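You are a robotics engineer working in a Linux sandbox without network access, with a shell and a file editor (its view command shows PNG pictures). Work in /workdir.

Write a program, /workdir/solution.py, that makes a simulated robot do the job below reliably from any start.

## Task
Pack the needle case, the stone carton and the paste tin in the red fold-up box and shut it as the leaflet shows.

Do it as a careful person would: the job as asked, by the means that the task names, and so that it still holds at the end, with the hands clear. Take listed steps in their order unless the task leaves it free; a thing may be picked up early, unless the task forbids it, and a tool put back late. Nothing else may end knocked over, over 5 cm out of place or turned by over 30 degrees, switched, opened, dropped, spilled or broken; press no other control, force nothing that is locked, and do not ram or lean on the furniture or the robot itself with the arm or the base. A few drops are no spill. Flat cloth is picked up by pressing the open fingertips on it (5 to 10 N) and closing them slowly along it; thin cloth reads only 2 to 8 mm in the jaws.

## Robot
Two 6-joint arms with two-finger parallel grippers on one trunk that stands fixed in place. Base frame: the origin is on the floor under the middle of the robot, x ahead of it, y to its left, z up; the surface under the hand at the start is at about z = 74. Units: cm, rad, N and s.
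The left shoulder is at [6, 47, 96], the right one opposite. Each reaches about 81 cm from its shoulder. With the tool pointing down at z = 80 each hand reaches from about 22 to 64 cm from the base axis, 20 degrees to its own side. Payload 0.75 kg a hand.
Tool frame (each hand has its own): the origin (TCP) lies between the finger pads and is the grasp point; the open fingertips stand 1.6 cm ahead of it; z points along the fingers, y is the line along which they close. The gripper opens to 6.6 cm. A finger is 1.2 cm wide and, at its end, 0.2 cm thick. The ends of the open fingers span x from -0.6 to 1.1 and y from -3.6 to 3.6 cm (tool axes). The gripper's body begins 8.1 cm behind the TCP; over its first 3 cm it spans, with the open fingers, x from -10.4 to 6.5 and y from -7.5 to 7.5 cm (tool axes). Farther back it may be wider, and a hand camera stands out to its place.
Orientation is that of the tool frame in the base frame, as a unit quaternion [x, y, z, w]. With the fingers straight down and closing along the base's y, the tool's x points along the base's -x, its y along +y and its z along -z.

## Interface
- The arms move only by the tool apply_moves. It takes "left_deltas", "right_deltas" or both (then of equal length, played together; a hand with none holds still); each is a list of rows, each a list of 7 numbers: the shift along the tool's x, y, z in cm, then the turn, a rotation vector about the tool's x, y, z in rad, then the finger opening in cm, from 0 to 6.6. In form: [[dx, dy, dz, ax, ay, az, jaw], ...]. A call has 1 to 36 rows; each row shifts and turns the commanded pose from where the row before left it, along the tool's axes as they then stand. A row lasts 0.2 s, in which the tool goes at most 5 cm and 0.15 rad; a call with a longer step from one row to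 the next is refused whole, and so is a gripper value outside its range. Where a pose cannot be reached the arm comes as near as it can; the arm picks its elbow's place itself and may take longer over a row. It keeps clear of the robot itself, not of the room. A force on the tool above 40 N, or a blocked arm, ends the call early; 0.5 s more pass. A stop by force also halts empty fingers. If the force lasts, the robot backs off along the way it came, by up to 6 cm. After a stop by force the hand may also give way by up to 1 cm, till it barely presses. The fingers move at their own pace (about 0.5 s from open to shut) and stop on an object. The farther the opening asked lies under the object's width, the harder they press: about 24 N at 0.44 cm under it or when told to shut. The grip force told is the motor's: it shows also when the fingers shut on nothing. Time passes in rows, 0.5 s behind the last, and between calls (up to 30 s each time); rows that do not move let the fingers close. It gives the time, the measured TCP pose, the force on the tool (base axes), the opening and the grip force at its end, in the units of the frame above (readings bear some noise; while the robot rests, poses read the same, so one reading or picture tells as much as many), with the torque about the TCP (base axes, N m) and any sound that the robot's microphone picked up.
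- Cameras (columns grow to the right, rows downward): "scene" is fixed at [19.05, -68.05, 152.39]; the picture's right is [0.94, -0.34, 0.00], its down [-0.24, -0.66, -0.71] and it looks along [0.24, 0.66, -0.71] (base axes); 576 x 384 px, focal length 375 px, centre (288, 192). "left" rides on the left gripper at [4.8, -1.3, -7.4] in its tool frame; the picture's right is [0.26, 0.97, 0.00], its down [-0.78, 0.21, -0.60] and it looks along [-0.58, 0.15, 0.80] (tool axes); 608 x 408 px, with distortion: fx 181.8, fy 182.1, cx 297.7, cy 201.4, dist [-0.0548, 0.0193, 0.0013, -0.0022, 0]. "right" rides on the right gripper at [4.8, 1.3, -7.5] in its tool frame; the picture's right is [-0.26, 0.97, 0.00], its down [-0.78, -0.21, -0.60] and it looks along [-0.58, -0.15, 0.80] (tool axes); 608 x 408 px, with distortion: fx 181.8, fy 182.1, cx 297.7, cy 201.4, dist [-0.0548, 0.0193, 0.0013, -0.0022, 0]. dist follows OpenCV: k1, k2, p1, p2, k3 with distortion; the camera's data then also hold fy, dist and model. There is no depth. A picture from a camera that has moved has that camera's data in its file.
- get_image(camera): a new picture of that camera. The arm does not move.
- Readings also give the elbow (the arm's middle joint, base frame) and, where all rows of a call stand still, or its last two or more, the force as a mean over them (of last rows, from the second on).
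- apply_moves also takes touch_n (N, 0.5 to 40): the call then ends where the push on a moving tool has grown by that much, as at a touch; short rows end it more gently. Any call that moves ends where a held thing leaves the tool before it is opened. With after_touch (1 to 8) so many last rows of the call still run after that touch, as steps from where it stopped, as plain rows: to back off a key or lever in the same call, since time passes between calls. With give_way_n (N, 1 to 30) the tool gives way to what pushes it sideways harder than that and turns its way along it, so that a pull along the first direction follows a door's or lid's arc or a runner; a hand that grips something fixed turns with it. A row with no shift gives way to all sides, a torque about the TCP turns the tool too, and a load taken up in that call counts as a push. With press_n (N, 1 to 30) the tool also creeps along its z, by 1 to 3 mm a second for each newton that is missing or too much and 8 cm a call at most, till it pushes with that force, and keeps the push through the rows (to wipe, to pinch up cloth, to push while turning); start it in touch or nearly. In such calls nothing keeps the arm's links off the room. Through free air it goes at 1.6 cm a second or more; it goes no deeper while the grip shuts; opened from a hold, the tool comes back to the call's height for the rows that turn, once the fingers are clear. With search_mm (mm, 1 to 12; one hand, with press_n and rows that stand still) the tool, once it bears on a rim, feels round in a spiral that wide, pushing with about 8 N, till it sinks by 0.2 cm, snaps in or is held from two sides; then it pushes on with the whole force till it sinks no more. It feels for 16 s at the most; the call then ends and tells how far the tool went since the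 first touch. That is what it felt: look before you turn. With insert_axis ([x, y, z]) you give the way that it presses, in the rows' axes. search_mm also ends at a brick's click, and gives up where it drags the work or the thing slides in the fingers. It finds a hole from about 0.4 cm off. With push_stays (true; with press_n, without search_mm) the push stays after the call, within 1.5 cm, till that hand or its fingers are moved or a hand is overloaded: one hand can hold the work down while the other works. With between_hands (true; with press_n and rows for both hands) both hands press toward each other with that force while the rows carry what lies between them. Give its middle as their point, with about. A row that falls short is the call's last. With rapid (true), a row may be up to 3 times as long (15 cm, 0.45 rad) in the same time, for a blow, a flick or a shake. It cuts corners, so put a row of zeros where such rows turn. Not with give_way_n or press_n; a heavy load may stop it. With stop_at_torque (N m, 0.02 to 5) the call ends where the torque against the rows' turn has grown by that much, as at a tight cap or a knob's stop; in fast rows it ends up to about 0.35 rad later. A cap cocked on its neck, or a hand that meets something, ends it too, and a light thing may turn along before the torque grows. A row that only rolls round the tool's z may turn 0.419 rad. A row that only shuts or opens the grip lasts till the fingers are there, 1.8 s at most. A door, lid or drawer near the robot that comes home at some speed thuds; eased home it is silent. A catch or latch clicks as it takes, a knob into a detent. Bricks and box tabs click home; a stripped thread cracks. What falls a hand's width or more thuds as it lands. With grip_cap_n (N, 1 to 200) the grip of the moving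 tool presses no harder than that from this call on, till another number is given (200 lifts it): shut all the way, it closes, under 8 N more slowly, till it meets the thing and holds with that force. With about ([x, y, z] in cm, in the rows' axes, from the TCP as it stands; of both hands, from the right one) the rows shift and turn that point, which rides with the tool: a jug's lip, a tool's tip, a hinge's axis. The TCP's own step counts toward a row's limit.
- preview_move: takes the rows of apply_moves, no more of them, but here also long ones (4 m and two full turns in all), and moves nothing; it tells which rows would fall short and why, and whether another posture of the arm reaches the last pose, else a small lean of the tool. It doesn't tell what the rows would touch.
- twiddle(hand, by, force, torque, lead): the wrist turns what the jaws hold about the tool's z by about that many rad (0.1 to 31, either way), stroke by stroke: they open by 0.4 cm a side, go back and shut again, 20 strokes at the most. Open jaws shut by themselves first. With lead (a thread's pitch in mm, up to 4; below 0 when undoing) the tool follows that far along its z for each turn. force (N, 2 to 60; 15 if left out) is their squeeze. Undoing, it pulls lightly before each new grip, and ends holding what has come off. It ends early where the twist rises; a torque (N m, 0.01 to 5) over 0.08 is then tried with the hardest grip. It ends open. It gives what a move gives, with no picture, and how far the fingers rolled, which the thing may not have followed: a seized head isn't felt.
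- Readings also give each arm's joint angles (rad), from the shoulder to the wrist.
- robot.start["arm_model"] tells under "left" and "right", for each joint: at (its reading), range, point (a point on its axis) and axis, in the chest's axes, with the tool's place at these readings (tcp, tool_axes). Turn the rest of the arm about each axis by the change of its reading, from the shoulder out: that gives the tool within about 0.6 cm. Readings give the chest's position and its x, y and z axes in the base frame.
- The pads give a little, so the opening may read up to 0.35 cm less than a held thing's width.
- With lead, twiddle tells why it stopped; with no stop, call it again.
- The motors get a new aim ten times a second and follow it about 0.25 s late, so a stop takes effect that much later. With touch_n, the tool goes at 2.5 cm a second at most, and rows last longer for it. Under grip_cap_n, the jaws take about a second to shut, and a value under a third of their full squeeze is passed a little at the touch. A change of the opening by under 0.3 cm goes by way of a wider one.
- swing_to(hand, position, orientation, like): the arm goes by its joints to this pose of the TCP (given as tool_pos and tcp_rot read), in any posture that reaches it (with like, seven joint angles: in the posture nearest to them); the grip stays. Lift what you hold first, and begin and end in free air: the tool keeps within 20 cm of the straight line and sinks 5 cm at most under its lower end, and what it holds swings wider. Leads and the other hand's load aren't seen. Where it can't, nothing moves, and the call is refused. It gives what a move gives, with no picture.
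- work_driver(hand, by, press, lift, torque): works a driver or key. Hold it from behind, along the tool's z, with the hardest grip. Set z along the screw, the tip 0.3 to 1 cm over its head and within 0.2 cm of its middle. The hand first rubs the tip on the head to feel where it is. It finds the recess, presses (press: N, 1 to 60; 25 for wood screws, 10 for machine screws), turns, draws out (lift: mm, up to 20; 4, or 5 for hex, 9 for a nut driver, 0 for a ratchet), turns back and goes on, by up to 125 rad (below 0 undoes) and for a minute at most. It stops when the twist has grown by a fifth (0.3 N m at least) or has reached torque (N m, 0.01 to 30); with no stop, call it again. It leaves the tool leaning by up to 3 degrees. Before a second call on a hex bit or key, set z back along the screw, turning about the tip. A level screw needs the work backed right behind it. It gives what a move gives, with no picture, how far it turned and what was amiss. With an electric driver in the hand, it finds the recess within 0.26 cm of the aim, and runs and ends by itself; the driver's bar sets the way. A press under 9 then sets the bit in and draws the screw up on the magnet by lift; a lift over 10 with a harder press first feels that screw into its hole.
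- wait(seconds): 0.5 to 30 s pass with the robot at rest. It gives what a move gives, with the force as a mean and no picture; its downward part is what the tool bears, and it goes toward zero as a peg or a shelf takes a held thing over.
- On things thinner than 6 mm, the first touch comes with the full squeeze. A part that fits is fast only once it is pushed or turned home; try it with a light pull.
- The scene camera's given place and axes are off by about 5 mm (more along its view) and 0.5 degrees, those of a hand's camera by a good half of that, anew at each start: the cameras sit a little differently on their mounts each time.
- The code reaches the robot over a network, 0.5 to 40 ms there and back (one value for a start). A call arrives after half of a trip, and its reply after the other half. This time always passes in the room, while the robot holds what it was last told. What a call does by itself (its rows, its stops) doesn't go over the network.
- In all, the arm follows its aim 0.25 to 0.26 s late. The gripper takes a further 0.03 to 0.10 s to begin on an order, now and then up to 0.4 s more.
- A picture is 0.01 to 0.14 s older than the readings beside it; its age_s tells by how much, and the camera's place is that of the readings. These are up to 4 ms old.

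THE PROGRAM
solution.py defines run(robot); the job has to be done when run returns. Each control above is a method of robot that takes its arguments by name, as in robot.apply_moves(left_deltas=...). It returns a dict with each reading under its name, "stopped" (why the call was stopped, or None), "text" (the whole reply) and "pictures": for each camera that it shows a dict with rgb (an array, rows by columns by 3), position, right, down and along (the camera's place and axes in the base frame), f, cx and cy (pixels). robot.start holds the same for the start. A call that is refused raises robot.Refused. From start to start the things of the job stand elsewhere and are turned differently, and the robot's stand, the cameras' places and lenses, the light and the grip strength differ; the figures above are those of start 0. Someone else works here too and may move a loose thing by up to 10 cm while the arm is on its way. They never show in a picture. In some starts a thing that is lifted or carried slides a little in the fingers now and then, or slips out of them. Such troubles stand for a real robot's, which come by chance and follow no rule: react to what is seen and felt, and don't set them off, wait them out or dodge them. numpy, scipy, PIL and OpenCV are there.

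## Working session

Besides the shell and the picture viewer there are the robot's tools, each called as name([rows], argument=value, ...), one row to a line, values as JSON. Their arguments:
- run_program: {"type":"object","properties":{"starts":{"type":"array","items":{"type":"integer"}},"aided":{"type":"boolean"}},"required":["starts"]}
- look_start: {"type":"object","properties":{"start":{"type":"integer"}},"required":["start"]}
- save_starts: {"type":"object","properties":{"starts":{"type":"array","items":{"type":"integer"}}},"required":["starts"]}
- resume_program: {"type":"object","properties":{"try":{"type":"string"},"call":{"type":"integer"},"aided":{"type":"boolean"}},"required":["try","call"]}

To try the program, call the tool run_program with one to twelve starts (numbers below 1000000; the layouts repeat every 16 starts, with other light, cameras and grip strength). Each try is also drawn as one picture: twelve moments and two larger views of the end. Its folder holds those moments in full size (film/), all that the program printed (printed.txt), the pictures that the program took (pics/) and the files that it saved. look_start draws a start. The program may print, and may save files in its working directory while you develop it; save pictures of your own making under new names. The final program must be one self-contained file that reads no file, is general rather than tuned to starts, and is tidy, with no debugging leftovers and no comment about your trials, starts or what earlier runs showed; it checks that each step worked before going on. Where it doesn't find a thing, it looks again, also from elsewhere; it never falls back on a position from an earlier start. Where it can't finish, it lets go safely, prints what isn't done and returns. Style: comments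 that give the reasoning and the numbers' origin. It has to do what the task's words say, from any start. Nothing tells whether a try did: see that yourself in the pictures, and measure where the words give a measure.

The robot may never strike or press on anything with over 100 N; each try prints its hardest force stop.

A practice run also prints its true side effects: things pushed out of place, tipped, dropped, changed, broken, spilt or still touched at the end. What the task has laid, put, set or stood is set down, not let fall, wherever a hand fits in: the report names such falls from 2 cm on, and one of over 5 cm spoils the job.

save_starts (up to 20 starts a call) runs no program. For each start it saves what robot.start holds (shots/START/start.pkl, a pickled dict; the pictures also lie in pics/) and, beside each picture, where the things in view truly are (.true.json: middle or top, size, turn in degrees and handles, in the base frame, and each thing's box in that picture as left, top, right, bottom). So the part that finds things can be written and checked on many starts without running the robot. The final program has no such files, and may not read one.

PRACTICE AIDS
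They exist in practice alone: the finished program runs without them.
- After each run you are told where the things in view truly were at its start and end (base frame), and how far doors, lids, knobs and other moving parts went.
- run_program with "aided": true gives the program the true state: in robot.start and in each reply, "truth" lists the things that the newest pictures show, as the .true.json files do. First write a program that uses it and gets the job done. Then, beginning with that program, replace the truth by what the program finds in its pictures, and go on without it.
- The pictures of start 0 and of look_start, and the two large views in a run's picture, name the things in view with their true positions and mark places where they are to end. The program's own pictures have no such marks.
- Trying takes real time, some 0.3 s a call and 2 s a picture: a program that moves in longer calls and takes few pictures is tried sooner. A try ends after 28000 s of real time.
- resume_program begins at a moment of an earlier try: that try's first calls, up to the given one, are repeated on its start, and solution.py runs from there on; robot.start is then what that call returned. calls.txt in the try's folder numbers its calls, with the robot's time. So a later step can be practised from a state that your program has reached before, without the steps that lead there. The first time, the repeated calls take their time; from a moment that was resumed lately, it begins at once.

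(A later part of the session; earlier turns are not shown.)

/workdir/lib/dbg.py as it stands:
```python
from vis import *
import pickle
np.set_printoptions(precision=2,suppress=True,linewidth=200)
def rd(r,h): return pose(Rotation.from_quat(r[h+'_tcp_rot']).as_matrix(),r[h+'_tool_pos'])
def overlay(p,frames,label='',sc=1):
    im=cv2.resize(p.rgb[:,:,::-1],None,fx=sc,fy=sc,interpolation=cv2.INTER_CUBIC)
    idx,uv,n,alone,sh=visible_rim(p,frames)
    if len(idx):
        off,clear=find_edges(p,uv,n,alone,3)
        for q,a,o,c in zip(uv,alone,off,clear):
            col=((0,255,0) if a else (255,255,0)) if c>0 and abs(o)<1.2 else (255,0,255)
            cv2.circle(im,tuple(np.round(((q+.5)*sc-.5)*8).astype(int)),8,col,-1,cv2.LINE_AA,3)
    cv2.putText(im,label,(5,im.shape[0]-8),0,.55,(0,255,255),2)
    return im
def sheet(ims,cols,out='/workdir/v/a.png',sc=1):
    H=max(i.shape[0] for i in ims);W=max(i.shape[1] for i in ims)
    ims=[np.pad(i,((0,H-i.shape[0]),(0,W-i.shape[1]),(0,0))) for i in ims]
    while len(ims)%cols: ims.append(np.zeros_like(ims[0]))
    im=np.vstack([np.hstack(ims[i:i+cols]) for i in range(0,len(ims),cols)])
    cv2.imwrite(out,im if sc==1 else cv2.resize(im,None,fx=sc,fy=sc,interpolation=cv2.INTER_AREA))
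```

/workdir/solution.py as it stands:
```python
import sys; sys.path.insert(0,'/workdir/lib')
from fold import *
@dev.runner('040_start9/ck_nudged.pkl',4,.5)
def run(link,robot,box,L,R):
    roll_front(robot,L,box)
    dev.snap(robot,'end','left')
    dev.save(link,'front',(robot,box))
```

```bash
cd /workdir && cat lib/arm.py lib/dev.py
```

```text
from vis import *
import re

OPEN = 6.6
TIP = vec(0.38, 0.0, 1.6)       # middle of the fingertips' end in the tool frame


STIFFNESS = vec(250, 250, 300, 70, 80, 20)       # N m per rad of each joint


class Stuck(Exception):
    """A step cannot be done; the text says which."""


class Arm:
    """One arm. `goal` and `actual` are true tool poses; `aim` is the pose that the motors are told."""

    def __init__(self, name, side, readings):
        self.name, self.side, self.kin = name, side, Kinematics(side)
        self.offsets = np.zeros(6)
        axes = np.array([[0.26 * side, 0.966, 0], [-0.776, 0.208 * side, -0.595], [-0.575, 0.154 * side, 0.804]]).T
        u, _, vt = np.linalg.svd(axes)
        self.mount = pose(u @ vt, (4.83, -1.29 * side, -7.44))
        self.jaw = OPEN
        self.bias, self.push = np.zeros(6), np.zeros(3)
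        self.read(readings)
        self.start_from_readings()

    def read(self, readings):
        self.joints = np.delete(readings[self.name + "_joint angles"], 2)
        self.width = readings[self.name + "_grip_width"]
        self.force = np.array(readings.get(self.name + "_mean force", readings[self.name + "_wrist_force"]))

    def start_from_readings(self):
        self.goal = self.actual
        self.heading, self.push = np.zeros(6), np.zeros(3)
        self.lead = self.friction(self.joints, self.heading)
        self.aim = self.kin.forward(self.joints + self.lead)

    @property
    def actual(self):
        return self.kin.forward(self.joints + self.offsets)

    @property
    def camera(self):
        return self.actual @ self.mount

    def motor_joints(self, T):
        q = self.kin.solve(T)
        return None if q is None else q - self.offsets

    def margin(self, T):
        """How far (rad) the nearest joint stays from its end at the true pose T; below 0 if out of reach."""
        q = self.motor_joints(T)
        return -1.0 if q is None else float(min((q - self.kin.LOW).min(), (self.kin.HIGH - q).min(),
                                                q[2] - self.kin.CRANK - 0.12, q[4] - 0.03))

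    def friction(self, q, heading):
        """By how much each joint's aim has to lead for the joint to move in the sense `heading`."""
        wrist = self.kin.links(q)[2][3] - self.kin.shoulder
        r = np.hypot(wrist[0], wrist[1])
        rising = vec(0.22, 0.0, 0.15, 0.3, 0.5, 0.35)
        falling = vec(-0.3, -0.4 - 0.047 * r, -0.4 - 0.012 * r, -0.25, -0.2, -0.4)
        return np.radians((rising + falling) / 2 + heading * (rising - falling) / 2)

    def rows(self, points):
        rows, before = [], self.motor_joints(self.goal)
        for T, jaw, push in points:
            q = self.motor_joints(T)
            if q is None:
                raise Stuck(f"the {self.name} hand cannot reach {np.round(T[:3, 3], 1)}")
            self.heading = np.clip(self.heading + (q - before) / np.radians(0.1), -1, 1)
            J = self.kin.jacobian(q)[:3].T / 100
            self.heading = np.clip(self.heading + (J @ (push - self.push)) / STIFFNESS / np.radians(0.1), -1, 1)
            wanted = self.friction(q, self.heading) + self.bias + J @ push / STIFFNESS
            self.lead = self.lead + np.clip(wanted - self.lead, -0.03, 0.03)
            aim = self.kin.forward(np.clip(q + self.lead, self.kin.LOW + 0.003, self.kin.HIGH - 0.003))
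            distance, angle = gap(self.aim, aim)
            aim = blend(self.aim, aim, min(1.0, 4.9 / (distance + 1e-9), 0.148 / (angle + 1e-9)))
            step = inverse(self.aim) @ aim
            rows.append([float(v) for v in (*step[:3, 3], *turn_vector(step[:3, :3]), jaw)])
            self.aim, self.goal, self.jaw, self.push, before = aim, T, jaw, push, q
        return rows


class Robot:
    carrying = False

    def __init__(self, link):
        self.link = link
        self.left, self.right = Arm("left", 1, link.start), Arm("right", -1, link.start)
        self.arms = (self.left, self.right)
        self.heard = ""

    def note(self, reply):
        for arm in self.arms:
            arm.read(reply)
        self.heard += " ".join(line for line in reply["text"].split("\n") if "sound" in line or "heard" in line)
        return reply

    def picture(self, name):
        return Picture(self.link.get_image(camera=name)["pictures"][name])

    def swing(self, arm, T):
        q = arm.motor_joints(T)
        aim = arm.kin.forward(q)
        self.note(self.link.swing_to(hand=arm.name, position=aim[:3, 3].tolist(),
                                     orientation=Rotation.from_matrix(aim[:3, :3]).as_quat().tolist(),
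                                     like=np.insert(q, 2, 0).tolist()))
        arm.aim, arm.goal, arm.lead, arm.heading = aim, T, np.zeros(6), np.zeros(6)

    def follow(self, paths, speed=8.0, **options):
        """Play {arm: [pose or (pose, opening) or (pose, opening, push), ...]} at `speed` cm/s."""
        fine = {arm: [] for arm in paths}
        last = {arm: (arm.goal, arm.jaw, arm.push) for arm in paths}
        for points in zip(*paths.values()):
            points = [p if isinstance(p, tuple) else (p,) for p in points]
            points = {arm: p + last[arm][len(p):] for arm, p in zip(paths, points)}
            n = 1
            for arm in paths:
                distance, angle = gap(last[arm][0], points[arm][0])
                n = max(n, distance / (0.2 * speed), angle / min(0.11, 0.02 * speed),
                        np.linalg.norm(points[arm][2] - last[arm][2]) / 4.0)
            n = int(np.ceil(n - 1e-6))
            for arm in paths:
                (A, _, f), (B, jaw, g) = last[arm], points[arm]
                fine[arm] += [(blend(A, B, s), jaw, f + s * (g - f)) for s in np.arange(1, n + 1) / n]
            last = points
        done, count, mishaps = 0, len(next(iter(fine.values()))), 0
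        while done < count:
            rows = {arm.name + "_deltas": arm.rows(fine[arm][done:done + 36]) for arm in paths}
            reply = self.note(self.link.apply_moves(**rows, **options))
            ended = reply["stopped"] or next((line for line in reply["text"].split("\n") if "out of reach" in line), None)
            if not ended:
                done += 36
                continue
            print("STOP", ended)
            # A stop resets the commands of both arms, so a hand that holds the box down has to press anew.
            reset = self.arms if reply["stopped"] else [arm for arm in paths if arm.name + " hand out" in reply["text"]]
            pressing = {arm: [(arm.goal, arm.jaw, arm.push)] for arm in reset if arm not in paths and arm.push.any()}
            for arm in reset:
                arm.start_from_readings()
            if pressing:
                self.follow(pressing)
            mishaps += 1
            if mishaps > 3 or not ("out of reach" in ended or "left the tool" in ended and not self.carrying):
                return False
            done = min(done + int(re.search(r"rows? (\d+)", ended).group(1)), count - 1)
        return True

    def move(self, arm, *points, speed=8.0, **options):
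        return self.follow({arm: list(points)}, speed, **options)

    def grip(self, arm, jaw, **options):
        return self.move(arm, (arm.goal, jaw), **options)

    def travel(self, goals, speed=1.0):
        """Go to the poses by the straight way in joint space."""
        ends = {arm: (arm.kin.solve(arm.goal), arm.kin.solve(T)) for arm, T in goals.items()}
        n = int(max(np.abs(b - a).max() for a, b in ends.values()) / 0.05) + 2
        paths = {}
        for arm, (a, b) in ends.items():
            paths[arm] = [arm.kin.forward(a + (b - a) * s) for s in np.linspace(0, 1, n + 1)]
        cost = np.max([[max(gap(p, q)[0] / 3.2, gap(p, q)[1] / 0.1) for p, q in zip(path, path[1:])]
                       for path in paths.values()], axis=0) / speed
        total = np.r_[0, np.cumsum(cost + 1e-6)]
        shares = np.interp(np.linspace(0, total[-1], int(total[-1]) + 2)[1:], total, np.linspace(0, 1, n + 1))
        return self.follow({arm: [arm.kin.forward(a + (b - a) * s) for s in shares] for arm, (a, b) in ends.items()}, 18.0)


def with_tip(R, point, finger=0, jaw=0.0):
    """Tool pose with the end of a finger's pad (+1, -1; 0 for the middle between them) at `point`."""
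    return pose(R, np.asarray(point, float) - R @ (TIP + vec(0, finger * jaw / 2, 0)))
"""Development harness: counts calls, logs, checkpoints, truth."""
import pickle, os, glob, time, copy
from dbg import *
SHORT={'right side':'side+','left side':'side-','right back ear':'back ear+','left back ear':'back ear-','right front ear':'front ear+','left front ear':'front ear-','back wall':'back','front wall':'front','wall top':'top','inner wall':'inner','lid':'lid','lid flap':'flap','right lid wing':'wing+','left lid wing':'wing-'}
class Link:
    def __init__(s,r,n=0):
        s.r=r; s.start=r.start; s.Refused=r.Refused; s.n=n; s.log=[]; s.angles={}; s.box=None; s.things={}; s.robot=None; s.t=r.start.get('t',0); s.pics=[]; s.take(r.start)
    def take(s,rep):
        s.fresh=set()
        for t in rep.get('truth',[]) or []:
            n=t['name']
            if n=='red fold-up box': s.box=t
            elif n[16:] in SHORT: s.angles[SHORT[n[16:]]]=t['now']; s.fresh.add(SHORT[n[16:]])
            else: s.things[n]=t
    def __getattr__(s,name):
        if name.startswith('__') or name=='r': raise AttributeError(name)
        f=getattr(s.r,name)
        def call(**kw):
            s.n+=1
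            rep=f(**kw); s.take(rep); s.t=rep.get('t',s.t); s.last=rep
            if name=='get_image': s.pics.append((s.n,kw['camera'],rep['pictures'][kw['camera']]))
            if s.robot is not None and 't' in rep:
                s.log.append(dict(n=s.n,name=name,kw=kw,text=rep['text'],stopped=rep['stopped'],arms={a.name:dict(aim=a.aim.copy(),goal=a.goal.copy(),heading=a.heading.copy(),bias=a.bias.copy(),offsets=a.offsets.copy(),q=np.delete(rep[a.name+'_joint angles'],2),F=rep.get(a.name+'_mean force',rep[a.name+'_wrist_force'])) for a in s.robot.arms}))
                extra=[l for l in rep['text'].split('\n') if not l.startswith(('left_','right_','t:','chest','left joints','right joints','stops so far'))]
                if extra: print('   [%d t=%.1f]'%(s.n,s.t),extra)
            return rep
        return call
    def truth(s,label=''):
        if s.box is None: return
        old=getattr(s,'shown',{}) if 'shown' in s.__dict__ else {}; s.shown=dict(s.angles)
        print('  TRUE',label,'#%d t=%.0f'%(s.n,s.t),s.box['centre'],s.box['yaw'],'tilt',s.box['tilt'],{k:(v if k in s.fresh else '(%g)'%v) for k,v in sorted(s.angles.items()) if abs(v-old.get(k,0))>=.8})
def save(link,name,state):
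    rb=link.robot; rb.link=None
    pickle.dump((link.n,link.t,state,link.angles),open(f'ck_{name}.pkl','wb')); rb.link=link
    print('CHECKPOINT',name,'call',link.n,'t',link.t)
def load(r,path):
    n,t,state,angles=pickle.load(open('/workdir/runs/'+path,'rb'))
    link=Link(r,n); link.angles={**angles,**link.angles}
    return link,state
def dump(link):
    pickle.dump(link.log,open('log.pkl','wb'))
def tip(arm,B,finger=0):
    from arm import TIP
    return carry(inverse(B)@arm.actual,TIP+vec(0,finger*arm.width/2,0))
def snap(robot,label,*cams):
    link=robot.link; fresh=set()
    for c in cams:
        p=link.get_image(camera=c)['pictures'][c]; fresh|=link.fresh
        im=p['rgb'][:,:,::-1].copy()
        if c!='scene': im=im[::-1,::-1].copy()
        cv2.putText(im,label,(5,20),0,.6,(0,255,0),2); SNAPS.append(im)
    link.fresh=fresh; link.truth(label)
SNAPS=[]
def finish(link,cols=4,sc=.75):
    if SNAPS: sheet(SNAPS,cols,'/workdir/v/a.png',sc)
    dump(link)

def runner(path,cols=4,sc=.55):
    def deco(f):
        def run(r):
            link,(robot,box)=load(r,path); robot.link=link; link.robot=robot
            try: f(link,robot,box,*robot.arms)
            finally: finish(link,cols,sc)
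        return run
    return deco
```

```bash
cd /workdir && cat lib/kin.py lib/vis.py
```

```text
import numpy as np
import cv2
from scipy.spatial.transform import Rotation

TABLE_Z = 74.0
UP = np.array([0.0, 0.0, 1.0])


def vec(*numbers):
    return np.array(numbers, float)


def unit(v):
    v = np.asarray(v, float)
    return v / np.linalg.norm(v)


def turn(rotation_vector):
    return cv2.Rodrigues(np.asarray(rotation_vector, float))[0]


def turn_vector(matrix):
    return Rotation.from_matrix(matrix).as_rotvec()


def about(axis, degrees):
    return turn(unit(axis) * np.radians(degrees))


def pose(rotation=np.eye(3), position=(0, 0, 0)):
    T = np.eye(4)
    T[:3, :3], T[:3, 3] = rotation, position
    return T


def inverse(T):
    return pose(T[:3, :3].T, -T[:3, :3].T @ T[:3, 3])


def carry(T, points):
    return np.asarray(points, float) @ T[:3, :3].T + T[:3, 3]


def hinged(point, axis, degrees):
    R = about(axis, degrees)
    return pose(R, point - R @ point)


def blend(A, B, share):
    R = A[:3, :3] @ turn(share * turn_vector(A[:3, :3].T @ B[:3, :3]))
    return pose(R, A[:3, 3] + share * (B[:3, 3] - A[:3, 3]))


def gap(A, B):
    """Distance (cm) and angle (rad) between two poses."""
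    cosine = (np.trace(A[:3, :3].T @ B[:3, :3]) - 1) / 2
    return np.linalg.norm(A[:3, 3] - B[:3, 3]), np.arccos(np.clip(cosine, -1, 1))


def _rz(a):
    c, s = np.cos(a), np.sin(a)
    return np.array([[c, -s, 0], [s, c, 0], [0, 0, 1.0]])


def _ry(a):
    c, s = np.cos(a), np.sin(a)
    return np.array([[c, 0, s], [0, 1.0, 0], [-s, 0, c]])


class Kinematics:
    UPPER, CRANK, FORE, HAND = 30.59, 0.1959, 30.0, 19.98
    LOW = vec(-3.054, -1.815, 0.035, -3.054, -1.832, -3.054)
    HIGH = vec(3.054, 1.2217, 3.106, 3.054, 2.199, 3.054)

    def __init__(self, side):
        self.side = side            # +1 left, -1 right
        self.shoulder = vec(6.0, 47.0 * side, 96.0)

    def links(self, q):
        s = -self.side
        R1 = _rz(s * q[0])
        elbow = self.shoulder + self.UPPER * (R1 @ _ry(q[1] + self.CRANK))[:, 2]
        R3 = R1 @ _ry(q[1] + q[2])
        wrist = elbow + self.FORE * R3[:, 2]
        R4 = R3 @ _rz(s * q[3])
        R6 = R4 @ _ry(q[4]) @ _rz(s * q[5])
        axes = np.array([s * UP, R1[:, 1], R1[:, 1], s * R3[:, 2], R4[:, 1], s * R6[:, 2]])
        points = np.array([self.shoulder, self.shoulder, elbow, wrist, wrist, wrist])
        return pose(R6, wrist + self.HAND * R6[:, 2]), axes, points

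    def forward(self, q):
        return self.links(q)[0]

    def jacobian(self, q):
        T, axes, points = self.links(q)
        return np.vstack([np.cross(axes, T[:3, 3] - points).T, axes.T])

    def solve(self, T):
        s = -self.side
        w = T[:3, 3] - self.HAND * T[:3, 2] - self.shoulder
        r, d = np.hypot(w[0], w[1]), np.linalg.norm(w)
        if d >= self.UPPER + self.FORE:
            return None
        bend = np.arccos((d * d - self.UPPER ** 2 - self.FORE ** 2) / (2 * self.UPPER * self.FORE))
        lean = np.arctan2(r, w[2]) - np.arctan2(self.FORE * np.sin(bend), self.UPPER + self.FORE * np.cos(bend))
        heading = np.arctan2(w[1], w[0])
        M = (_rz(heading) @ _ry(lean + bend)).T @ T[:3, :3]
        return vec(s * heading, lean - self.CRANK, bend + self.CRANK, s * np.arctan2(M[1, 2], M[0, 2]),
                   np.arccos(np.clip(M[2, 2], -1, 1)), s * np.arctan2(M[2, 1], -M[2, 0]))

    def margin(self, T):
        q = self.solve(T)
        return -1.0 if q is None else float(min((q - self.LOW).min(), (self.HIGH - q).min()))


def tool_axes(along, jaw):
    """Rotation with z along the fingers and y as near to `jaw` as it can be."""
    z = unit(along)
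    x = unit(np.cross(jaw, z))
    return np.column_stack([x, np.cross(z, x), z])
from kin import *


class Picture:
    """One picture, freed of lens distortion; `place` is the camera's pose in the base frame."""

    def __init__(self, data):
        axes = np.column_stack([data["right"], data["down"], data["along"]])
        u, _, vt = np.linalg.svd(axes)
        self.place = pose(u @ vt, data["position"])
        self.focal = vec(data["f"], data.get("fy", data["f"]))
        self.centre = vec(data["cx"], data["cy"]) - 0.5
        self.rgb = np.ascontiguousarray(data["rgb"])
        if "dist" in data:
            lens = np.array([[self.focal[0], 0, self.centre[0]], [0, self.focal[1], self.centre[1]], [0, 0, 1]])
            self.rgb = cv2.undistort(self.rgb, lens, np.asarray(data["dist"], float))
        self.size = vec(self.rgb.shape[1], self.rgb.shape[0])
        smooth = cv2.GaussianBlur(self.rgb.astype(np.float32), (0, 0), 0.6)
        r, g, b = cv2.split(smooth)
        white = np.percentile(g, 90)
        self.red = np.clip(((r - np.maximum(g, b)) / (r + 0.12 * white) - 0.16) / 0.18, 0, 1)
        self.light = np.clip((g / white - 0.22) / 0.15, 0, 1) * (1 - self.red)
        self.green = g / white
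        self.shade = np.log(r + 0.1 * white)

    def pixels(self, points):
        """Pixels of points that are given in the camera's frame."""
        return points[..., :2] / np.maximum(points[..., 2:], 1e-3) * self.focal + self.centre

    def project(self, points, place=None):
        return self.pixels(carry(inverse(self.place if place is None else place), points))

    def rays(self, pixels):
        """Directions in the camera's frame, one unit deep."""
        pixels = np.asarray(pixels, float).reshape(-1, 2)
        return np.column_stack([(pixels - self.centre) / self.focal, np.ones(len(pixels))])

    def on_level(self, pixels, z, place=None):
        place = self.place if place is None else place
        rays = self.rays(pixels) @ place[:3, :3].T
        return place[:3, 3] + rays * ((z - place[2, 3]) / rays[:, 2])[:, None]

    def inside(self, pixels, border=3):
        return np.all((pixels > border) & (pixels < self.size - 1 - border), axis=-1)


def sample(image, pixels):
    pixels = pixels.astype(np.float32)
    return cv2.remap(image, pixels[..., 0], pixels[..., 1], cv2.INTER_LINEAR)


# The blank in its own frame: x across, y from the front wall to the lid, z up from the table.
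CARD = 0.3
SIDE_X, WALL_Y, EAR_Y, WALL = 9.14, 8.66, 8.31, 4.8
TOP_Y, INNER_Y, LID_Y, FLAP_Y, WING_X = -13.45, -14.15, 13.47, 29.75, 8.68


def _both_halves(half):
    return half + [(-x, y) for x, y in reversed(half)]


def _panels():
    panels = {
        "base": (None, (0, 0), (1, 0), _both_halves([(SIDE_X, -WALL_Y), (SIDE_X, WALL_Y)])),
        "front": ("base", (0, -WALL_Y), (-1, 0), _both_halves([(9.15, TOP_Y), (9.15, -WALL_Y)])),
        "top": ("front", (0, TOP_Y), (-1, 0), _both_halves([(9.0, INNER_Y), (9.0, TOP_Y)])),
        "inner": ("top", (0, INNER_Y), (-1, 0), _both_halves(
            [(3.3, -18.8), (3.5, -19.1), (6.7, -19.1), (6.9, -18.8), (8.6, -18.8), (8.8, INNER_Y)])),
        "back": ("base", (0, WALL_Y), (1, 0), _both_halves([(9.1, WALL_Y), (9.1, LID_Y)])),
        "lid": ("back", (0, LID_Y), (1, 0), _both_halves([(WING_X, LID_Y), (WING_X, FLAP_Y)])),
        "flap": ("lid", (0, FLAP_Y), (1, 0), _both_halves([(8.2, FLAP_Y), (7.05, 33.6)])),
    }
    for s, sign in ((1, "+"), (-1, "-")):
        def half(points):
            return [(s * x, y) for x, y in points][::s]
        panels["side" + sign] = ("base", (s * SIDE_X, 0), (0, -s), half(
            [(SIDE_X, -EAR_Y), (13.97, -EAR_Y), (13.97, EAR_Y), (SIDE_X, EAR_Y)]))
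        panels["front ear" + sign] = ("side" + sign, (0, -EAR_Y), (-1, 0), half(
            [(9.45, -14.2), (12.8, -14.2), (13.8, -12.3), (13.8, -EAR_Y), (9.45, -EAR_Y)]))
        panels["back ear" + sign] = ("side" + sign, (0, EAR_Y), (1, 0), half(
            [(9.45, EAR_Y), (13.8, EAR_Y), (13.8, 11.9), (12.7, 13.8), (9.45, 13.8)]))
        panels["wing" + sign] = ("lid", (s * WING_X, 0), (0, -s), half(
            [(WING_X, 14.0), (9.9, 14.6), (11.2, 16.0), (12.75, 18.5), (12.75, 27.5), (WING_X, 28.9)]))
    return {name: (parent, vec(*point, CARD / 2), vec(*axis, 0), np.array(outline, float))
            for name, (parent, point, axis, outline) in panels.items()}


PANELS = _panels()
HINGES = [name for name in PANELS if name != "base"]


def panel_poses(angles):
    """Where each panel's flat coordinates lie in the box's frame."""
    poses = {"base": np.eye(4)}
    for name in HINGES:
        parent, point, axis, _ = PANELS[name]
        poses[name] = poses[parent] @ hinged(point, axis, angles.get(name, 0.0))
    return poses


def lying(x, y, yaw):
    return pose(about(UP, yaw), (x, y, TABLE_Z))


NAMES = list(PANELS)
SLOTS = [np.array([(a, -8.12), (b, -8.12), (b, -7.76), (a, -7.76)])[::-1] for a, b in ((3.3, 6.9), (-6.9, -3.3))]
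GRID, CORNER = 0.02, vec(-15, -20)


def _flat_map():
    """The blank as a raster of panel numbers, for quick ray tests."""
    labels = np.full((int(55 / GRID), int(30 / GRID)), 255, np.uint8)
    shapes = [(i, PANELS[name][3]) for i, name in enumerate(NAMES)] + [(255, slot) for slot in SLOTS]
    for number, outline in shapes:
        cv2.fillPoly(labels, [np.round((outline - CORNER) / GRID).astype(np.int32)], number)
    return labels


def _rim_points(step=0.5):
    """Points along both faces' outlines: panel number, place, direction and outward normal."""
    rows = []
    shapes = [(i, PANELS[name][3]) for i, name in enumerate(NAMES)] + [(0, slot) for slot in SLOTS]
    for number, outline in shapes:
        for a, b in zip(outline, np.roll(outline, -1, 0)):
            n = int(np.ceil(np.linalg.norm(b - a) / step))
            t = unit(b - a)
            for share in (np.arange(n) + 0.5) / n:
                rows += [[number, *(a + share * (b - a)), z, *t, 0, t[1], -t[0], 0] for z in (0, CARD)]
    rows = np.array(rows)
    return rows[:, 0].astype(int), rows[:, 1:4], rows[:, 4:7], rows[:, 7:10]


FLAT_MAP = _flat_map()
RIM_PANEL, RIM_POINT, RIM_ALONG, RIM_OUT = _rim_points()


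def cast(frames, rays):
    """First panel on each ray and its depth; `frames` are the panels' poses in the camera's frame."""
    first, depth = np.full(len(rays), -1), np.full(len(rays), np.inf)
    for number, T in enumerate(frames):
        eye, d = -T[:3, 3] @ T[:3, :3], rays @ T[:3, :3]
        for z in (0.0, CARD / 2, CARD):
            t = (z - eye[2]) / np.where(np.abs(d[:, 2]) < 1e-9, 1e-9, d[:, 2])
            cell = np.clip((eye[:2] + t[:, None] * d[:, :2] - CORNER) / GRID + 0.5, 0,
                           vec(*FLAT_MAP.shape[::-1]) - 1).astype(int)
            hit = (FLAT_MAP[cell[:, 1], cell[:, 0]] == number) & (t > 0) & (t < depth)
            first[hit], depth[hit] = number, t[hit]
    return first, depth


def frames_of(box_in_camera, angles):
    poses = panel_poses(angles)
    return np.array([box_in_camera @ poses[name] for name in NAMES])


def placed(frames, panel, points):
    return np.einsum("nij,nj->ni", frames[panel, :3, :3], points) + frames[panel, :3, 3]


def visible_rim(picture, frames):
    """Rim points that make an edge in the picture, their outward normals, and which stand against no card."""
    P = placed(frames, RIM_PANEL, RIM_POINT)
    uv = picture.pixels(P)
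    keep = np.flatnonzero((P[:, 2] > 1.5) & picture.inside(uv))
    P, uv, panel = P[keep], uv[keep], RIM_PANEL[keep]
    along = picture.pixels(placed(frames, panel, RIM_POINT[keep] + 0.05 * RIM_ALONG[keep])) - uv
    length = np.linalg.norm(along, axis=1) + 1e-9
    normal = np.column_stack([along[:, 1], -along[:, 0]]) / length[:, None]
    # Outward is away from the middle of the card's thickness, a little way in from the rim.
    core = RIM_POINT[keep] * [1, 1, 0] + [0, 0, CARD / 2] - CARD / 2 * RIM_OUT[keep]
    core = picture.pixels(placed(frames, panel, core)) - uv
    normal *= -np.sign(np.sum(core * normal, axis=1))[:, None]
    _, own = cast(frames, picture.rays(uv - 0.3 * normal))
    beyond, depth = cast(frames, picture.rays(uv + 1.2 * normal))
    seen = np.abs(own - P[:, 2]) < 0.25 + 0.03 * P[:, 2]
    alone = beyond < 0
    facing = np.abs(np.sum(frames[panel, :3, 2] * frames[beyond, :3, 2], axis=1))
    against = ~alone & (beyond != panel) & (facing < 0.9) & (depth > P[:, 2] + 0.8)
    good = seen & (alone | against)
    # Far stretches of the rim crowd into few pixels and count for less.
    return keep[good], uv[good], normal[good], alone[good], np.minimum(1, 10 * length[good] / 4)


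def find_edges(picture, uv, normal, alone, reach):
    """How far along each normal the picture's edge lies, and how clear it is (0 to 1)."""
    steps = np.arange(-reach - 3, reach + 4, dtype=float)
    line = uv[:, None] + steps[None, :, None] * normal[:, None]
    red, light = sample(picture.red, line), sample(picture.light, line)
    green, shade = sample(picture.green, line), sample(picture.shade, line)
    n = len(steps)
    inner, middle, outer = slice(0, n - 4), slice(2, n - 2), slice(4, n)
    rise = (green[:, 3:n - 1] - green[:, 1:n - 3])
    free = np.maximum(rise, 0) * red[:, inner] * np.maximum(light[:, outer], light[:, 3:n - 1]) / 0.2
    step = np.abs(shade[:, 3:n - 1] - shade[:, 1:n - 3]) * red[:, inner] * red[:, middle] * red[:, outer] / 0.12
    strength = np.where(alone[:, None], free, step)
    peaks = (strength[:, 1:-1] >= strength[:, :-2]) & (strength[:, 1:-1] >= strength[:, 2:])
    offsets = steps[3:n - 3]
    score = np.minimum(strength[:, 1:-1], 1) * peaks * (1 - 0.5 * (offsets / (reach + 1)) ** 2)
    best = np.argmax(score, axis=1)
    rows = np.arange(len(uv))
    curve = np.where(alone[:, None], rise, step)
    a, b, c = (curve[rows, best + k] for k in range(3))
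    fine = np.clip(0.5 * (a - c) / np.minimum(a - 2 * b + c, -1e-6), -0.7, 0.7)
    clear = np.minimum(strength[rows, best + 1], 1) * peaks[rows, best]
    return offsets[best] + fine, np.where(clear > 0.3, clear, 0)


def fit_edges(pictures, frames_for, start, spread, reaches=(24, 16, 10, 6, 4, 3, 2), prior=None):
    """Fit the numbers x so that the box's rim, as frames_for(x) places it, lies on the pictures' edges."""
    x = np.array(start, float)
    spread = np.asarray(spread, float)
    prior = x.copy() if prior is None else np.asarray(prior, float)
    weight_of_prior = np.diag(spread ** -2.0) if spread.ndim == 1 else np.linalg.inv(spread)
    H, matched = weight_of_prior, 0.0
    for reach in reaches:
        now = frames_for(x)
        moved = [frames_for(x + 1e-3 * e) for e in np.eye(len(x))]
        J, miss, weight = [np.zeros((0, len(x)))], [np.zeros(0)], [np.zeros(0)]
        for k, picture in enumerate(pictures):
            index, uv, normal, alone, share = visible_rim(picture, now[k])
            if len(index) == 0:
                continue
            offset, clear = find_edges(picture, uv, normal, alone, reach)
            shifts = [picture.pixels(placed(m[k], RIM_PANEL[index], RIM_POINT[index])) - uv for m in moved]
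            J.append(np.einsum("pni,ni->np", np.array(shifts), normal) / 1e-3)
            miss.append(offset)
            weight.append(clear * share * np.where(alone, 1.0, 0.4))
        J, miss, weight = np.vstack(J), np.concatenate(miss), np.concatenate(weight)
        scale = max(0.7, reach / 3.5)
        change = np.zeros(len(x))
        for _ in range(5):
            rest = miss - J @ change
            # Neighbouring points err alike, so each counts as if it were 2.5 times less sure.
            w = weight / (1 + (rest / scale) ** 2) ** 1.5 / (2.5 * scale) ** 2
            H = J.T @ (w[:, None] * J) + weight_of_prior
            change = np.linalg.solve(H, J.T @ (w * miss) + weight_of_prior @ (prior - x))
        x += change
        matched = float(np.sum(weight * np.exp(-0.5 * (miss - J @ change) ** 2)))
    return x, np.linalg.inv(H), matched
```

```bash
cd /workdir && cat lib/calib.py lib/clear.py lib/dbg.py t2.py; cat runs/039_start9/solution.py
```

```text
from arm import *
from scipy.optimize import least_squares


def nudged(T, x):
    """T shifted by x[:3] (cm) and turned by x[3:] (degrees) along its own axes."""
    return T @ pose(turn(np.radians(x[3:6])), x[:3])


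def difference(A, B):
    D = inverse(A) @ B
    return np.r_[D[:3, 3], np.degrees(turn_vector(D[:3, :3]))]


def top_view(picture, image, z, place=None, cell=0.5):
    """`image` as seen from above on the level z; rows run along x from 0, columns along y from -70."""
    x, y = np.meshgrid(np.arange(0, 90, cell), np.arange(-70, 70, cell), indexing="ij")
    P = carry(inverse(picture.place if place is None else place), np.stack([x, y, np.full_like(x, z)], -1))
    return sample(image, np.where(P[..., 2:] > 1, np.clip(picture.pixels(P), -9, 9999), -9))


def find_flat_blank(views):
    """Best place (x, y, yaw) of the flat blank in [(picture, place), ...] and the share of it that shows red."""
    red = sum(top_view(p, p.red, TABLE_Z + CARD, place) for p, place in views)
    light = sum(top_view(p, p.light, TABLE_Z + CARD, place) for p, place in views)
    evidence = np.pad((red - light) / np.maximum(1, red + light), 76).astype(np.float32)
    best = (-np.inf,)
    for yaw in range(0, 360, 4):
        shape = np.zeros((153, 153), np.uint8)
        for _, _, _, outline in PANELS.values():
            corners = outline @ about(UP, yaw)[:2, :2].T / 0.5 + 76
            cv2.fillPoly(shape, [np.round(corners[:, ::-1] * 8).astype(np.int32)], 1, shift=3)
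        template = 2.0 * shape - cv2.dilate(shape, np.ones((9, 9), np.uint8))
        score = cv2.matchTemplate(evidence, template.astype(np.float32), cv2.TM_CCORR)
        i, j = np.unravel_index(np.argmax(score), score.shape)
        if score[i, j] > best[0]:
            seen = np.sum(np.maximum(evidence[i:i + 153, j:j + 153], 0) * shape) / shape.sum()
            best = (score[i, j], vec(0.5 * i, 0.5 * j - 70, yaw), seen)
    return best[1:]


def camera_over_blank(picture, guess, doubt):
    """The camera's pose in the flat blank's frame, its covariance and the number of matched rim points."""
    def frames_for(x):
        return [frames_of(inverse(nudged(guess, x)), {})]
    starts = [np.zeros(6)]
    if doubt > 1:
        starts += [np.r_[0, 0, 0, a, b, c] for a in (-6, 0, 6) for b in (-6, 0, 6) for c in (-5, 5)]
    spread = [2, 2, 2, 6, 6, 6]
    fits = [fit_edges([picture], frames_for, x, spread, (24, 16, 10, 6, 3), prior=np.zeros(6)) for x in starts]
    x = max(fits, key=lambda fit: fit[2])[0]
    x, covariance, matched = fit_edges([picture], frames_for, x, spread, (4, 3, 2), prior=np.zeros(6))
    return nudged(guess, x), covariance, matched


def finger_corners(arm):
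    """Per open finger: a point up its front edge, the tip's two corners and a point up its back edge."""
    return [np.array([(1.1, y * (1.22 if y * arm.side < 0 else 1.21), 0.3), (0.89, y, 1.6),
                      (-0.14, y, 1.6), (-0.84, y * 1.075, 0.3)]) for y in (-3.3, 3.3)]


def see_fingertips(arm, pictures):
    """Pixels of the four tip corners. The fingers are what stays dark in all pictures of the hand's camera."""
    bright = np.percentile([np.exp(p.shade) for p in pictures], 75, axis=0).astype(np.float32)
    shifts = np.array([(a, b) for a in range(-22, 23) for b in range(-22, 23)], float)
    steps = np.arange(-5, 5.01, 0.25)

    def along_edges(corners):
        for a, b in zip(corners, corners[1:]):
            normal = unit(vec(b[1] - a[1], a[0] - b[0]))
            normal *= np.sign(((a + b) / 2 - corners.mean(axis=0)) @ normal)
            yield a + np.linspace(0.18, 0.85, 12)[:, None] * (b - a), normal

    found = []
    for finger in finger_corners(arm):
        corners = pictures[0].project(finger, arm.mount)
        score = sum(np.minimum(np.log(sample(bright, P + shifts[:, None] + 2.5 * n) /
                                      sample(bright, P + shifts[:, None] - 2.5 * n)), 0.8).sum(axis=1)
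                    for P, n in along_edges(corners))
        corners = corners + shifts[np.argmax(score)]
        for _ in range(3):
            lines = []
            for P, n in along_edges(corners):
                profile = sample(bright, P[:, None] + steps[None, :, None] * n)
                rise = profile[:, 6:] - profile[:, :-6]
                rise = np.maximum(rise - 0.5 * rise.max(axis=1, keepdims=True), 0)
                edge = P + ((rise @ steps[3:-3]) / (rise.sum(axis=1) + 1e-9))[:, None] * n
                dx, dy, x, y = cv2.fitLine(edge.astype(np.float32), cv2.DIST_HUBER, 0, 0.01, 0.01).ravel()
                lines.append(vec(dy, -dx, dx * y - dy * x))
            for k in (0, 1):
                crossing = np.cross(lines[k], lines[k + 1])
                corners[[3 * k, 1 + k]] += crossing[:2] / crossing[2] - corners[1 + k]
        found.append(corners[1:3])
    return np.vstack(found)


def solve_calibration(arms, sightings, tips, blank):
    """Joint offsets, camera mounts and the blank's place from {arm: [(joints, camera in blank, covariance)]}."""
    def misses(x):
        box, out = lying(*x[:3]), [(x[:3] - blank) / [1, 1, 0.7]]
        for arm, own in zip(arms, x[3:].reshape(-1, 12)):
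            mount = nudged(arm.mount, own[6:])
            out.append(own / [1.5, 1.5, 1.5, 5, 3, 5, 0.25, 0.25, 0.25, 0.4, 0.4, 0.4])
            for joints, camera, covariance in sightings[arm]:
                d = difference(camera, inverse(box) @ arm.kin.forward(joints + np.radians(own[:6])) @ mount)
                out.append(np.linalg.solve(np.linalg.cholesky(covariance + np.diag([0.06] * 3 + [0.2] * 3) ** 2), d))
            if arm in tips:
                picture, pixels = tips[arm]
                out.append((picture.project(np.vstack([f[1:3] for f in finger_corners(arm)]), mount) - pixels).ravel() / 0.7)
        return np.concatenate(out)
    fit = least_squares(misses, np.r_[blank, np.zeros(12 * len(arms))], loss="soft_l1", f_scale=2.0)
    return fit.x[:3], fit.x[3:].reshape(-1, 12), fit.fun


def viewpoints(arm, middle):
    """Reachable poses that show the blank from well apart in all three wrist joints."""
    out = unit((middle - arm.kin.shoulder) * [1, 1, 0])
    across = np.cross(UP, out)
    poses = []
    for swerve, roll, height, tilt in ((0, 0, 24, 15), (28, -55, 20, 20), (-25, 10, 17, 32), (-20, 75, 22, 10), (10, -110, 15, 30), (5, 30, 13, 10)):
        along = unit(-UP + out * np.tan(np.radians(tilt)) + across * arm.side * np.tan(np.radians(swerve)))
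        R = tool_axes(along, across) @ about(UP, roll * arm.side)
        gaze = R @ vec(-0.12, 0, 1)
        T = pose(R, middle + gaze * height / gaze[2])
        for _ in range(40):
            if arm.margin(T) > 0.2 and T[0, 3] > 27:
                poses.append(T)
                break
            T = pose(R, T[:3, 3] + (vec(1, 0, 0) if T[0, 3] <= 27 else -out))
    return poses


def parked(arm):
    return pose(tool_axes(-UP, vec(0.6 * arm.side, 1, 0)), (34, 38 * arm.side, 100))


def calibrate(robot, log=None):
    for arm in robot.arms:
        robot.swing(arm, parked(arm))
    scene = robot.picture("scene")
    blank, seen = find_flat_blank([(scene, scene.place)])
    blank = fit_edges([scene], lambda x: [frames_of(inverse(scene.place) @ lying(*x), {})], blank, [2, 2, 4], (8, 5, 3))[0]
    sightings, tips = {arm: [] for arm in robot.arms}, {}
    for arm in robot.arms:
        pictures, own, seen_at = [], np.zeros(12), blank
        for T in viewpoints(arm, carry(lying(*blank), (0, 3, 0))):
            robot.travel({arm: T})
            picture = robot.picture(arm.name)
            guess = inverse(lying(*seen_at)) @ arm.kin.forward(arm.joints + np.radians(own[:6])) @ nudged(arm.mount, own[6:])
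            camera, covariance, matched = camera_over_blank(picture, guess, 2 if len(pictures) < 2 else 0)
            print(arm.name, round(matched), difference(guess, camera))
            if log is not None:
                log.append((picture, frames_of(inverse(camera), {})))
            pictures.append(picture)
            sightings[arm].append((arm.joints, camera, covariance))
            seen_at, (own,), _ = solve_calibration([arm], sightings, {}, blank)
        tips[arm] = pictures[0], see_fingertips(arm, pictures)
        robot.travel({arm: parked(arm)})
    blank, found, misses = solve_calibration(robot.arms, sightings, tips, blank)
    for arm, own in zip(robot.arms, found):
        motor = arm.motor_joints(arm.goal)
        arm.offsets, arm.mount = np.radians(own[:6]), nudged(arm.mount, own[6:])
        arm.goal = arm.kin.forward(motor + arm.offsets)
    guess = inverse(lying(*blank)) @ scene.place
    robot.scene_place = lying(*blank) @ nudged(guess, fit_edges(
        [scene], lambda x: [frames_of(inverse(nudged(guess, x)), {})], np.zeros(6), [0.7, 0.7, 1.2, 0.6, 0.6, 0.6], (8, 5, 3, 2))[0])
    print(blank, found, np.sqrt(np.mean(misses ** 2)), np.abs(misses).max())
    return blank


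class Box:
    """What is known of the box: its place (x, y, yaw) and the angle of each crease."""

    def __init__(self, place):
        self.place, self.angles = np.array(place, float), dict.fromkeys(HINGES, 0.0)

    @property
    def frame(self):
        return lying(*self.place)

    def at(self, *point):
        return carry(self.frame, point)

    def way(self, *direction):
        return self.frame[:3, :3] @ np.array(direction, float)

    def on(self, panel, *point):
        return carry(self.frame @ panel_poses(self.angles)[panel], point)


def look(robot, box, cameras, loose={}, slide=1.0, log=None):
    """Fit the box's place and the creases in `loose` ({name: spread in degrees}) to new pictures."""
    pictures = [robot.picture(getattr(c, "name", c)) for c in cameras]
    places = [robot.scene_place if c == "scene" else c.camera for c in cameras]
    names = list(loose)

    def frames_for(x):
        panels = frames_of(lying(*x[:3]), {**box.angles, **dict(zip(names, x[3:]))})
        return [inverse(nudged(place, own)) @ panels for place, own in zip(places, x[3 + len(names):].reshape(-1, 6))]
    start = np.r_[box.place, [box.angles[n] for n in names], np.zeros(6 * len(places))]
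    spread = np.r_[slide, slide, 3 * slide, list(loose.values()), ([0.05] * 3 + [0.3] * 3) * len(places)]
    x, covariance, matched = fit_edges(pictures, frames_for, start, spread)
    box.place = x[:3]
    box.angles.update(zip(names, x[3:]))
    if log is not None:
        log += zip(pictures, frames_for(x))
    return matched
from fold import *
def spheres(arm,T,jaw):
    S=[(0,y,-10,2.8) for y in (-5.3,-2.7,0,2.7,5.3)]+[(-7.8,0,-10.8,3.0),(4.8,-1.3*arm.side,-8.3,2.0),(0,0,-14,3.5),(0,0,-20,4)]
    for s in (-1,1): S+=[(.4,s*(jaw/2+.4),.9,.7),(0,s*(jaw/2+1.1),-1.5,1.5),(0,s*(jaw/2+1.8),-4.5,2.3)]
    S=np.array(S); P=carry(T,S[:,:3]); q=arm.kin.solve(T)
    if q is not None:
        w=arm.kin.links(q)[2]; P=np.vstack([P,[w[3]+(w[2]-w[3])*k for k in (.2,.4,.6,.8)]]); return P,np.r_[S[:,3],[3.2]*4]
    return P,S[:,3]
def clearance(a,A,ja,b,B,jb):
    (P,r),(Q,s)=spheres(a,A,ja),spheres(b,B,jb)
    D=np.linalg.norm(P[:,None]-Q[None],axis=2)-r[:,None]-s[None]
    return round(D.min(),1),tuple(int(i) for i in np.unravel_index(D.argmin(),D.shape))
from vis import *
import pickle
np.set_printoptions(precision=2,suppress=True,linewidth=200)
def rd(r,h): return pose(Rotation.from_quat(r[h+'_tcp_rot']).as_matrix(),r[h+'_tool_pos'])
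def overlay(p,frames,label='',sc=1):
    im=cv2.resize(p.rgb[:,:,::-1],None,fx=sc,fy=sc,interpolation=cv2.INTER_CUBIC)
    idx,uv,n,alone,sh=visible_rim(p,frames)
    if len(idx):
        off,clear=find_edges(p,uv,n,alone,3)
        for q,a,o,c in zip(uv,alone,off,clear):
            col=((0,255,0) if a else (255,255,0)) if c>0 and abs(o)<1.2 else (255,0,255)
            cv2.circle(im,tuple(np.round(((q+.5)*sc-.5)*8).astype(int)),8,col,-1,cv2.LINE_AA,3)
    cv2.putText(im,label,(5,im.shape[0]-8),0,.55,(0,255,255),2)
    return im
def sheet(ims,cols,out='/workdir/v/a.png',sc=1):
    H=max(i.shape[0] for i in ims);W=max(i.shape[1] for i in ims)
    ims=[np.pad(i,((0,H-i.shape[0]),(0,W-i.shape[1]),(0,0))) for i in ims]
    while len(ims)%cols: ims.append(np.zeros_like(ims[0]))
    im=np.vstack([np.hstack(ims[i:i+cols]) for i in range(0,len(ims),cols)])
    cv2.imwrite(out,im if sc==1 else cv2.resize(im,None,fx=sc,fy=sc,interpolation=cv2.INTER_AREA))
import sys; sys.path.insert(0,'lib')
from clear import *
import pickle
n,t,(robot,box),ang=pickle.load(open('runs/040_start9/ck_nudged.pkl','rb'))
L,R=robot.arms
for place in ((37.6,8.3,182),(39,4,180),(39,1,180)):
  box.place=vec(*place)
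  for xl,tl in ((5.5,0),(5.5,15),(6.5,20)):
    for xr,tr in ((-2,52),(-4,52),(-6,45),(-4,60)):
        C=crease_frame(box,'front',xl); s=Stance(L,C,[(0,3)],tilts=(0,))
        s.away=np.sign(C[:3,1]@box.way(-1,0,0)); s.tilt=tl
        A=s.at(.2,1.3,0,1.05)
        Rr=holding_pose(R,box,(xr,-8,0),tr)[:3,:3]; B=pose(Rr,box.at(xr,-8.05,5.45)-Rr@vec(1.05,0,.6))
        print(place,xl,tl,xr,tr,round(L.margin(A),2),round(R.margin(B),2),clearance(L,A,1.05,R,B,0), carry(A,(-10.4,0,-8.1)))
import sys; sys.path.insert(0,'/workdir/lib')
from fold import *
@dev.runner('026_start9/ck_tipped.pkl',5,.4)
def run(link,robot,box,L,R):
    box.angles['side+']=14.6
    robot.travel({R:raised(holding_pose(R,box,(5,6,0)),12)})
    def wall(name,s,mid,length,holder,lifter,final,press):
        y=2*holder.side
        C=crease_frame(box,name,mid+y)
        hold_down(robot,holder,box,(-4.5*s,mid-y,0),against=4*C[:3,0],height=9)
        sweep(robot,lifter,C,length,box.angles[name],final,press=press)
        lift(robot,holder,9)
        box.angles[name]=92
        loose={name:10}
        if mid==0: loose.update({'front ear'+name[-1]:15,'back ear'+name[-1]:15})
        look(robot,box,[holder,lifter],loose); print(box.place,[box.angles[n] for n in loose]); link.truth()
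    wall('side-',-1,0,4.83,R,L,160,8)
    robot.travel({R:raised(holding_pose(R,box,(12,6,0)),9)})
    wall('side+',1,0,4.83,L,R,168,10)
    dev.save(link,'sides',(robot,box))
    robot.travel({R:raised(holding_pose(R,box,(-12,22,0)),12)})
    for name,s,holder,lifter in (('wing+',1,L,R),('wing-',-1,R,L)):
        C=crease_frame(box,name,22,inward=True)
        hold_down(robot,holder,box,(11.2*s,22,0),against=5*C[:3,0],height=10,tilt=28)
        heave(robot,lifter,C,21.43,48)
        lift(robot,holder)
        box.angles[name]=12
        look(robot,box,[holder],{name:10}); print(box.place,box.angles[name]); link.truth()
    dev.save(link,'wtip',(robot,box))
    wall('wing-',-1,22,4.07,L,R,150,5)
    robot.travel({L:raised(holding_pose(L,box,(12,16,0)),9)})
    wall('wing+',1,22,4.07,R,L,150,5)
    dev.save(link,'wings',(robot,box))
    robot.travel({R:raised(holding_pose(R,box,(0,33,0),15),10)})
    C=crease_frame(box,'back',0)
    hold_down(robot,L,box,(0,0,0),against=4*C[:3,0],height=10)
    look(robot,box,[R]); print(box.place); link.truth()
    heave(robot,R,crease_frame(box,'back',0),24.94,48,push=(9,8,7),tilts=(0,8,16))
    box.angles.update(back=8,lid=3)
    look(robot,box,[R],{'back':6,'lid':6}); print(box.place,box.angles['back'],box.angles['lid']); link.truth()
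    dev.save(link,'lidup',(robot,box))
    box.angles.update(back=link.angles['back'],lid=link.angles['lid'])
    h=Hem(R,box,('back','lid','flap'),3.85)
    a=(box.angles['back'],box.angles['lid'],0); b=(a[0],a[1],max(0,47-a[0]-a[1])); c=(1,1,80); d=(0,1,138); e=(0,1,82)
    h.take(robot,a); dev.snap(robot,'taken','right')
    robot.move(R,*h.way(a,b),*h.way(b,c),speed=5); dev.snap(robot,'80','right')
    lift(robot,L,9); robot.travel({L:parked(L)})
    robot.move(R,*h.way(c,d),speed=7); link.wait(seconds=8); dev.snap(robot,'curled','right')
    robot.move(R,*h.way(d,e),speed=7); h.release(robot,e)
    box.angles.update(zip(h.row,e))
    robot.travel({R:raised(holding_pose(R,box,(0,30,0),15),14)})
    look(robot,box,[R],{'back':4,'lid':4,'flap':8}); print(box.place,[box.angles[n] for n in h.row]); link.truth()
    dev.save(link,'flap',(robot,box))
```

View /workdir/start0/pics/000_scene.png

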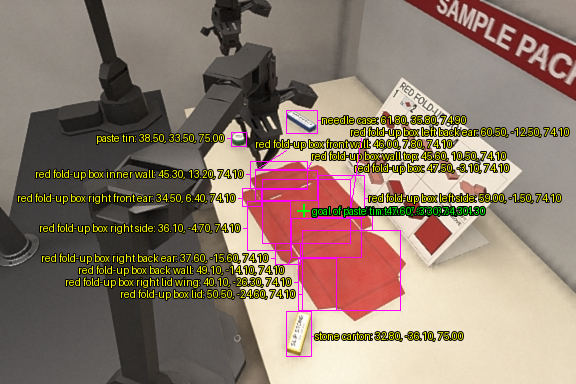

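```bash
cd /workdir && cat runs/042_start9/printed.txt | cut -c1-260; ls runs/042_start9 runs/042_start9/film v; cat mont.py
```

```text
   up [ 0.29 -0.06  4.11] 6.6 [ 1.99 -0.29  4.2 ]
  TRUE up #282 t=603 [37.4, 8.2, 74.1] -178.0 tilt 0 {'back ear+': 89.3, 'back ear-': 91.0, 'front': 88.0, 'front ear+': 89.2, 'front ear-': 89.2, 'inner': 54.6, 'side+': 80.4, 'side-': 80.5, 'top': 12.0, 'wing+': '(97.6)', 'wing-': 101.6}
   over [0.15 0.1  4.08] 3.56 [ 6.98  5.88 22.5 ]
  TRUE over #284 t=606 [37.4, 8.2, 74.1] -178.0 tilt 0 {'front': 90.8, 'front ear+': 91.8, 'front ear-': 91.8, 'inner': 96.3, 'side+': 81.3, 'top': 17.8}
   0 [0.29 0.16 3.41] 2.9 [-3.76 -1.7  14.27]
  TRUE 0 #286 t=610 [37.4, 8.2, 74.1] -178.0 tilt 0 {'front': 89.2, 'front ear+': 89.5, 'front ear-': 89.5, 'inner': 110.9, 'side+': 83.9, 'side-': 83.9, 'top': 23.0}
   1 [0.28 0.15 2.65] 2.21 [-0.96  0.53 19.76]
  TRUE 1 #288 t=612 [37.4, 8.2, 74.1] -178.0 tilt 0 {'inner': 116.2, 'side+': 86.1, 'side-': 86.1, 'top': 36.9}
   [289 t=614.1] ['stopped in row 6 (left hand): the held thing left the tool; the commanded pose is now the measured one']
STOP stopped in row 6 (left hand): the held thing left the tool; the commanded pose is now the measured one
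   [291 t=617.4] ['stopped in row 6 (left hand): the held thing left the tool; the commanded pose is now the measured one']
STOP stopped in row 6 (left hand): the held thing left the tool; the commanded pose is now the measured one
   2 [0.44 0.65 1.35] 1.45 [-5.34 -2.85 -0.6 ]
  TRUE 2 #294 t=620 [37.3, 8.3, 74.1] -178.0 tilt 0 {'front': 90.5, 'inner': 122.2, 'side+': 87.6, 'side-': 87.6, 'top': 50.2}
   3 [0.24 0.61 1.25] 0.82 [ 1.62  6.22 33.43]
  TRUE 3 #296 t=623 [37.2, 8.3, 74.1] -178.0 tilt 0 {'inner': 119.5, 'top': 59.9}
   home [0.18 0.4  1.24] 0.82 [ 5.4   8.51 -5.01]
  TRUE end #299 t=627 [37.4, 8.1, 74.1] -179.0 tilt 0 {'front': 51.8, 'front ear+': 83.1, 'front ear-': 82.5, 'inner': 71.6, 'side+': 84.6, 'side-': 83.7, 'top': 32.3}
CHECKPOINT front call 299 t 627.0
runs/042_start9:
calls.txt
ck_front.pkl
film
film.png
log.pkl
pics
printed.txt
solution.py

runs/042_start9/film:
00_594s.png
01_594s.png
02_594s.png
03_625s.png
04_625s.png
05_625s.png
06_625s.png
07_625s.png
08_625s.png
09_627s.png
10_627s.png
11_627s.png

v:
a.png
b.png
r0.png
s0.png
import sys, cv2, numpy as np
# usage: mont.py out cols scale files...
out,cols,sc=sys.argv[1],int(sys.argv[2]),float(sys.argv[3])
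ims=[]
for f in sys.argv[4:]:
    im=cv2.imread(f)
    if '_left' in f or '_right' in f: im=im[::-1,::-1].copy()
    im=cv2.resize(im,None,fx=sc,fy=sc,interpolation=cv2.INTER_CUBIC if sc>1 else cv2.INTER_AREA)
    cv2.putText(im,f.split('/')[-1][:-4],(5,18),0,0.6,(0,255,0),2); ims.append(im)
H=max(i.shape[0] for i in ims);W=max(i.shape[1] for i in ims)
ims=[np.pad(i,((0,H-i.shape[0]),(0,W-i.shape[1]),(0,0))) for i in ims]
while len(ims)%cols: ims.append(np.zeros_like(ims[0]))
cv2.imwrite(out,np.vstack([np.hstack(ims[i:i+cols]) for i in range(0,len(ims),cols)]))
```

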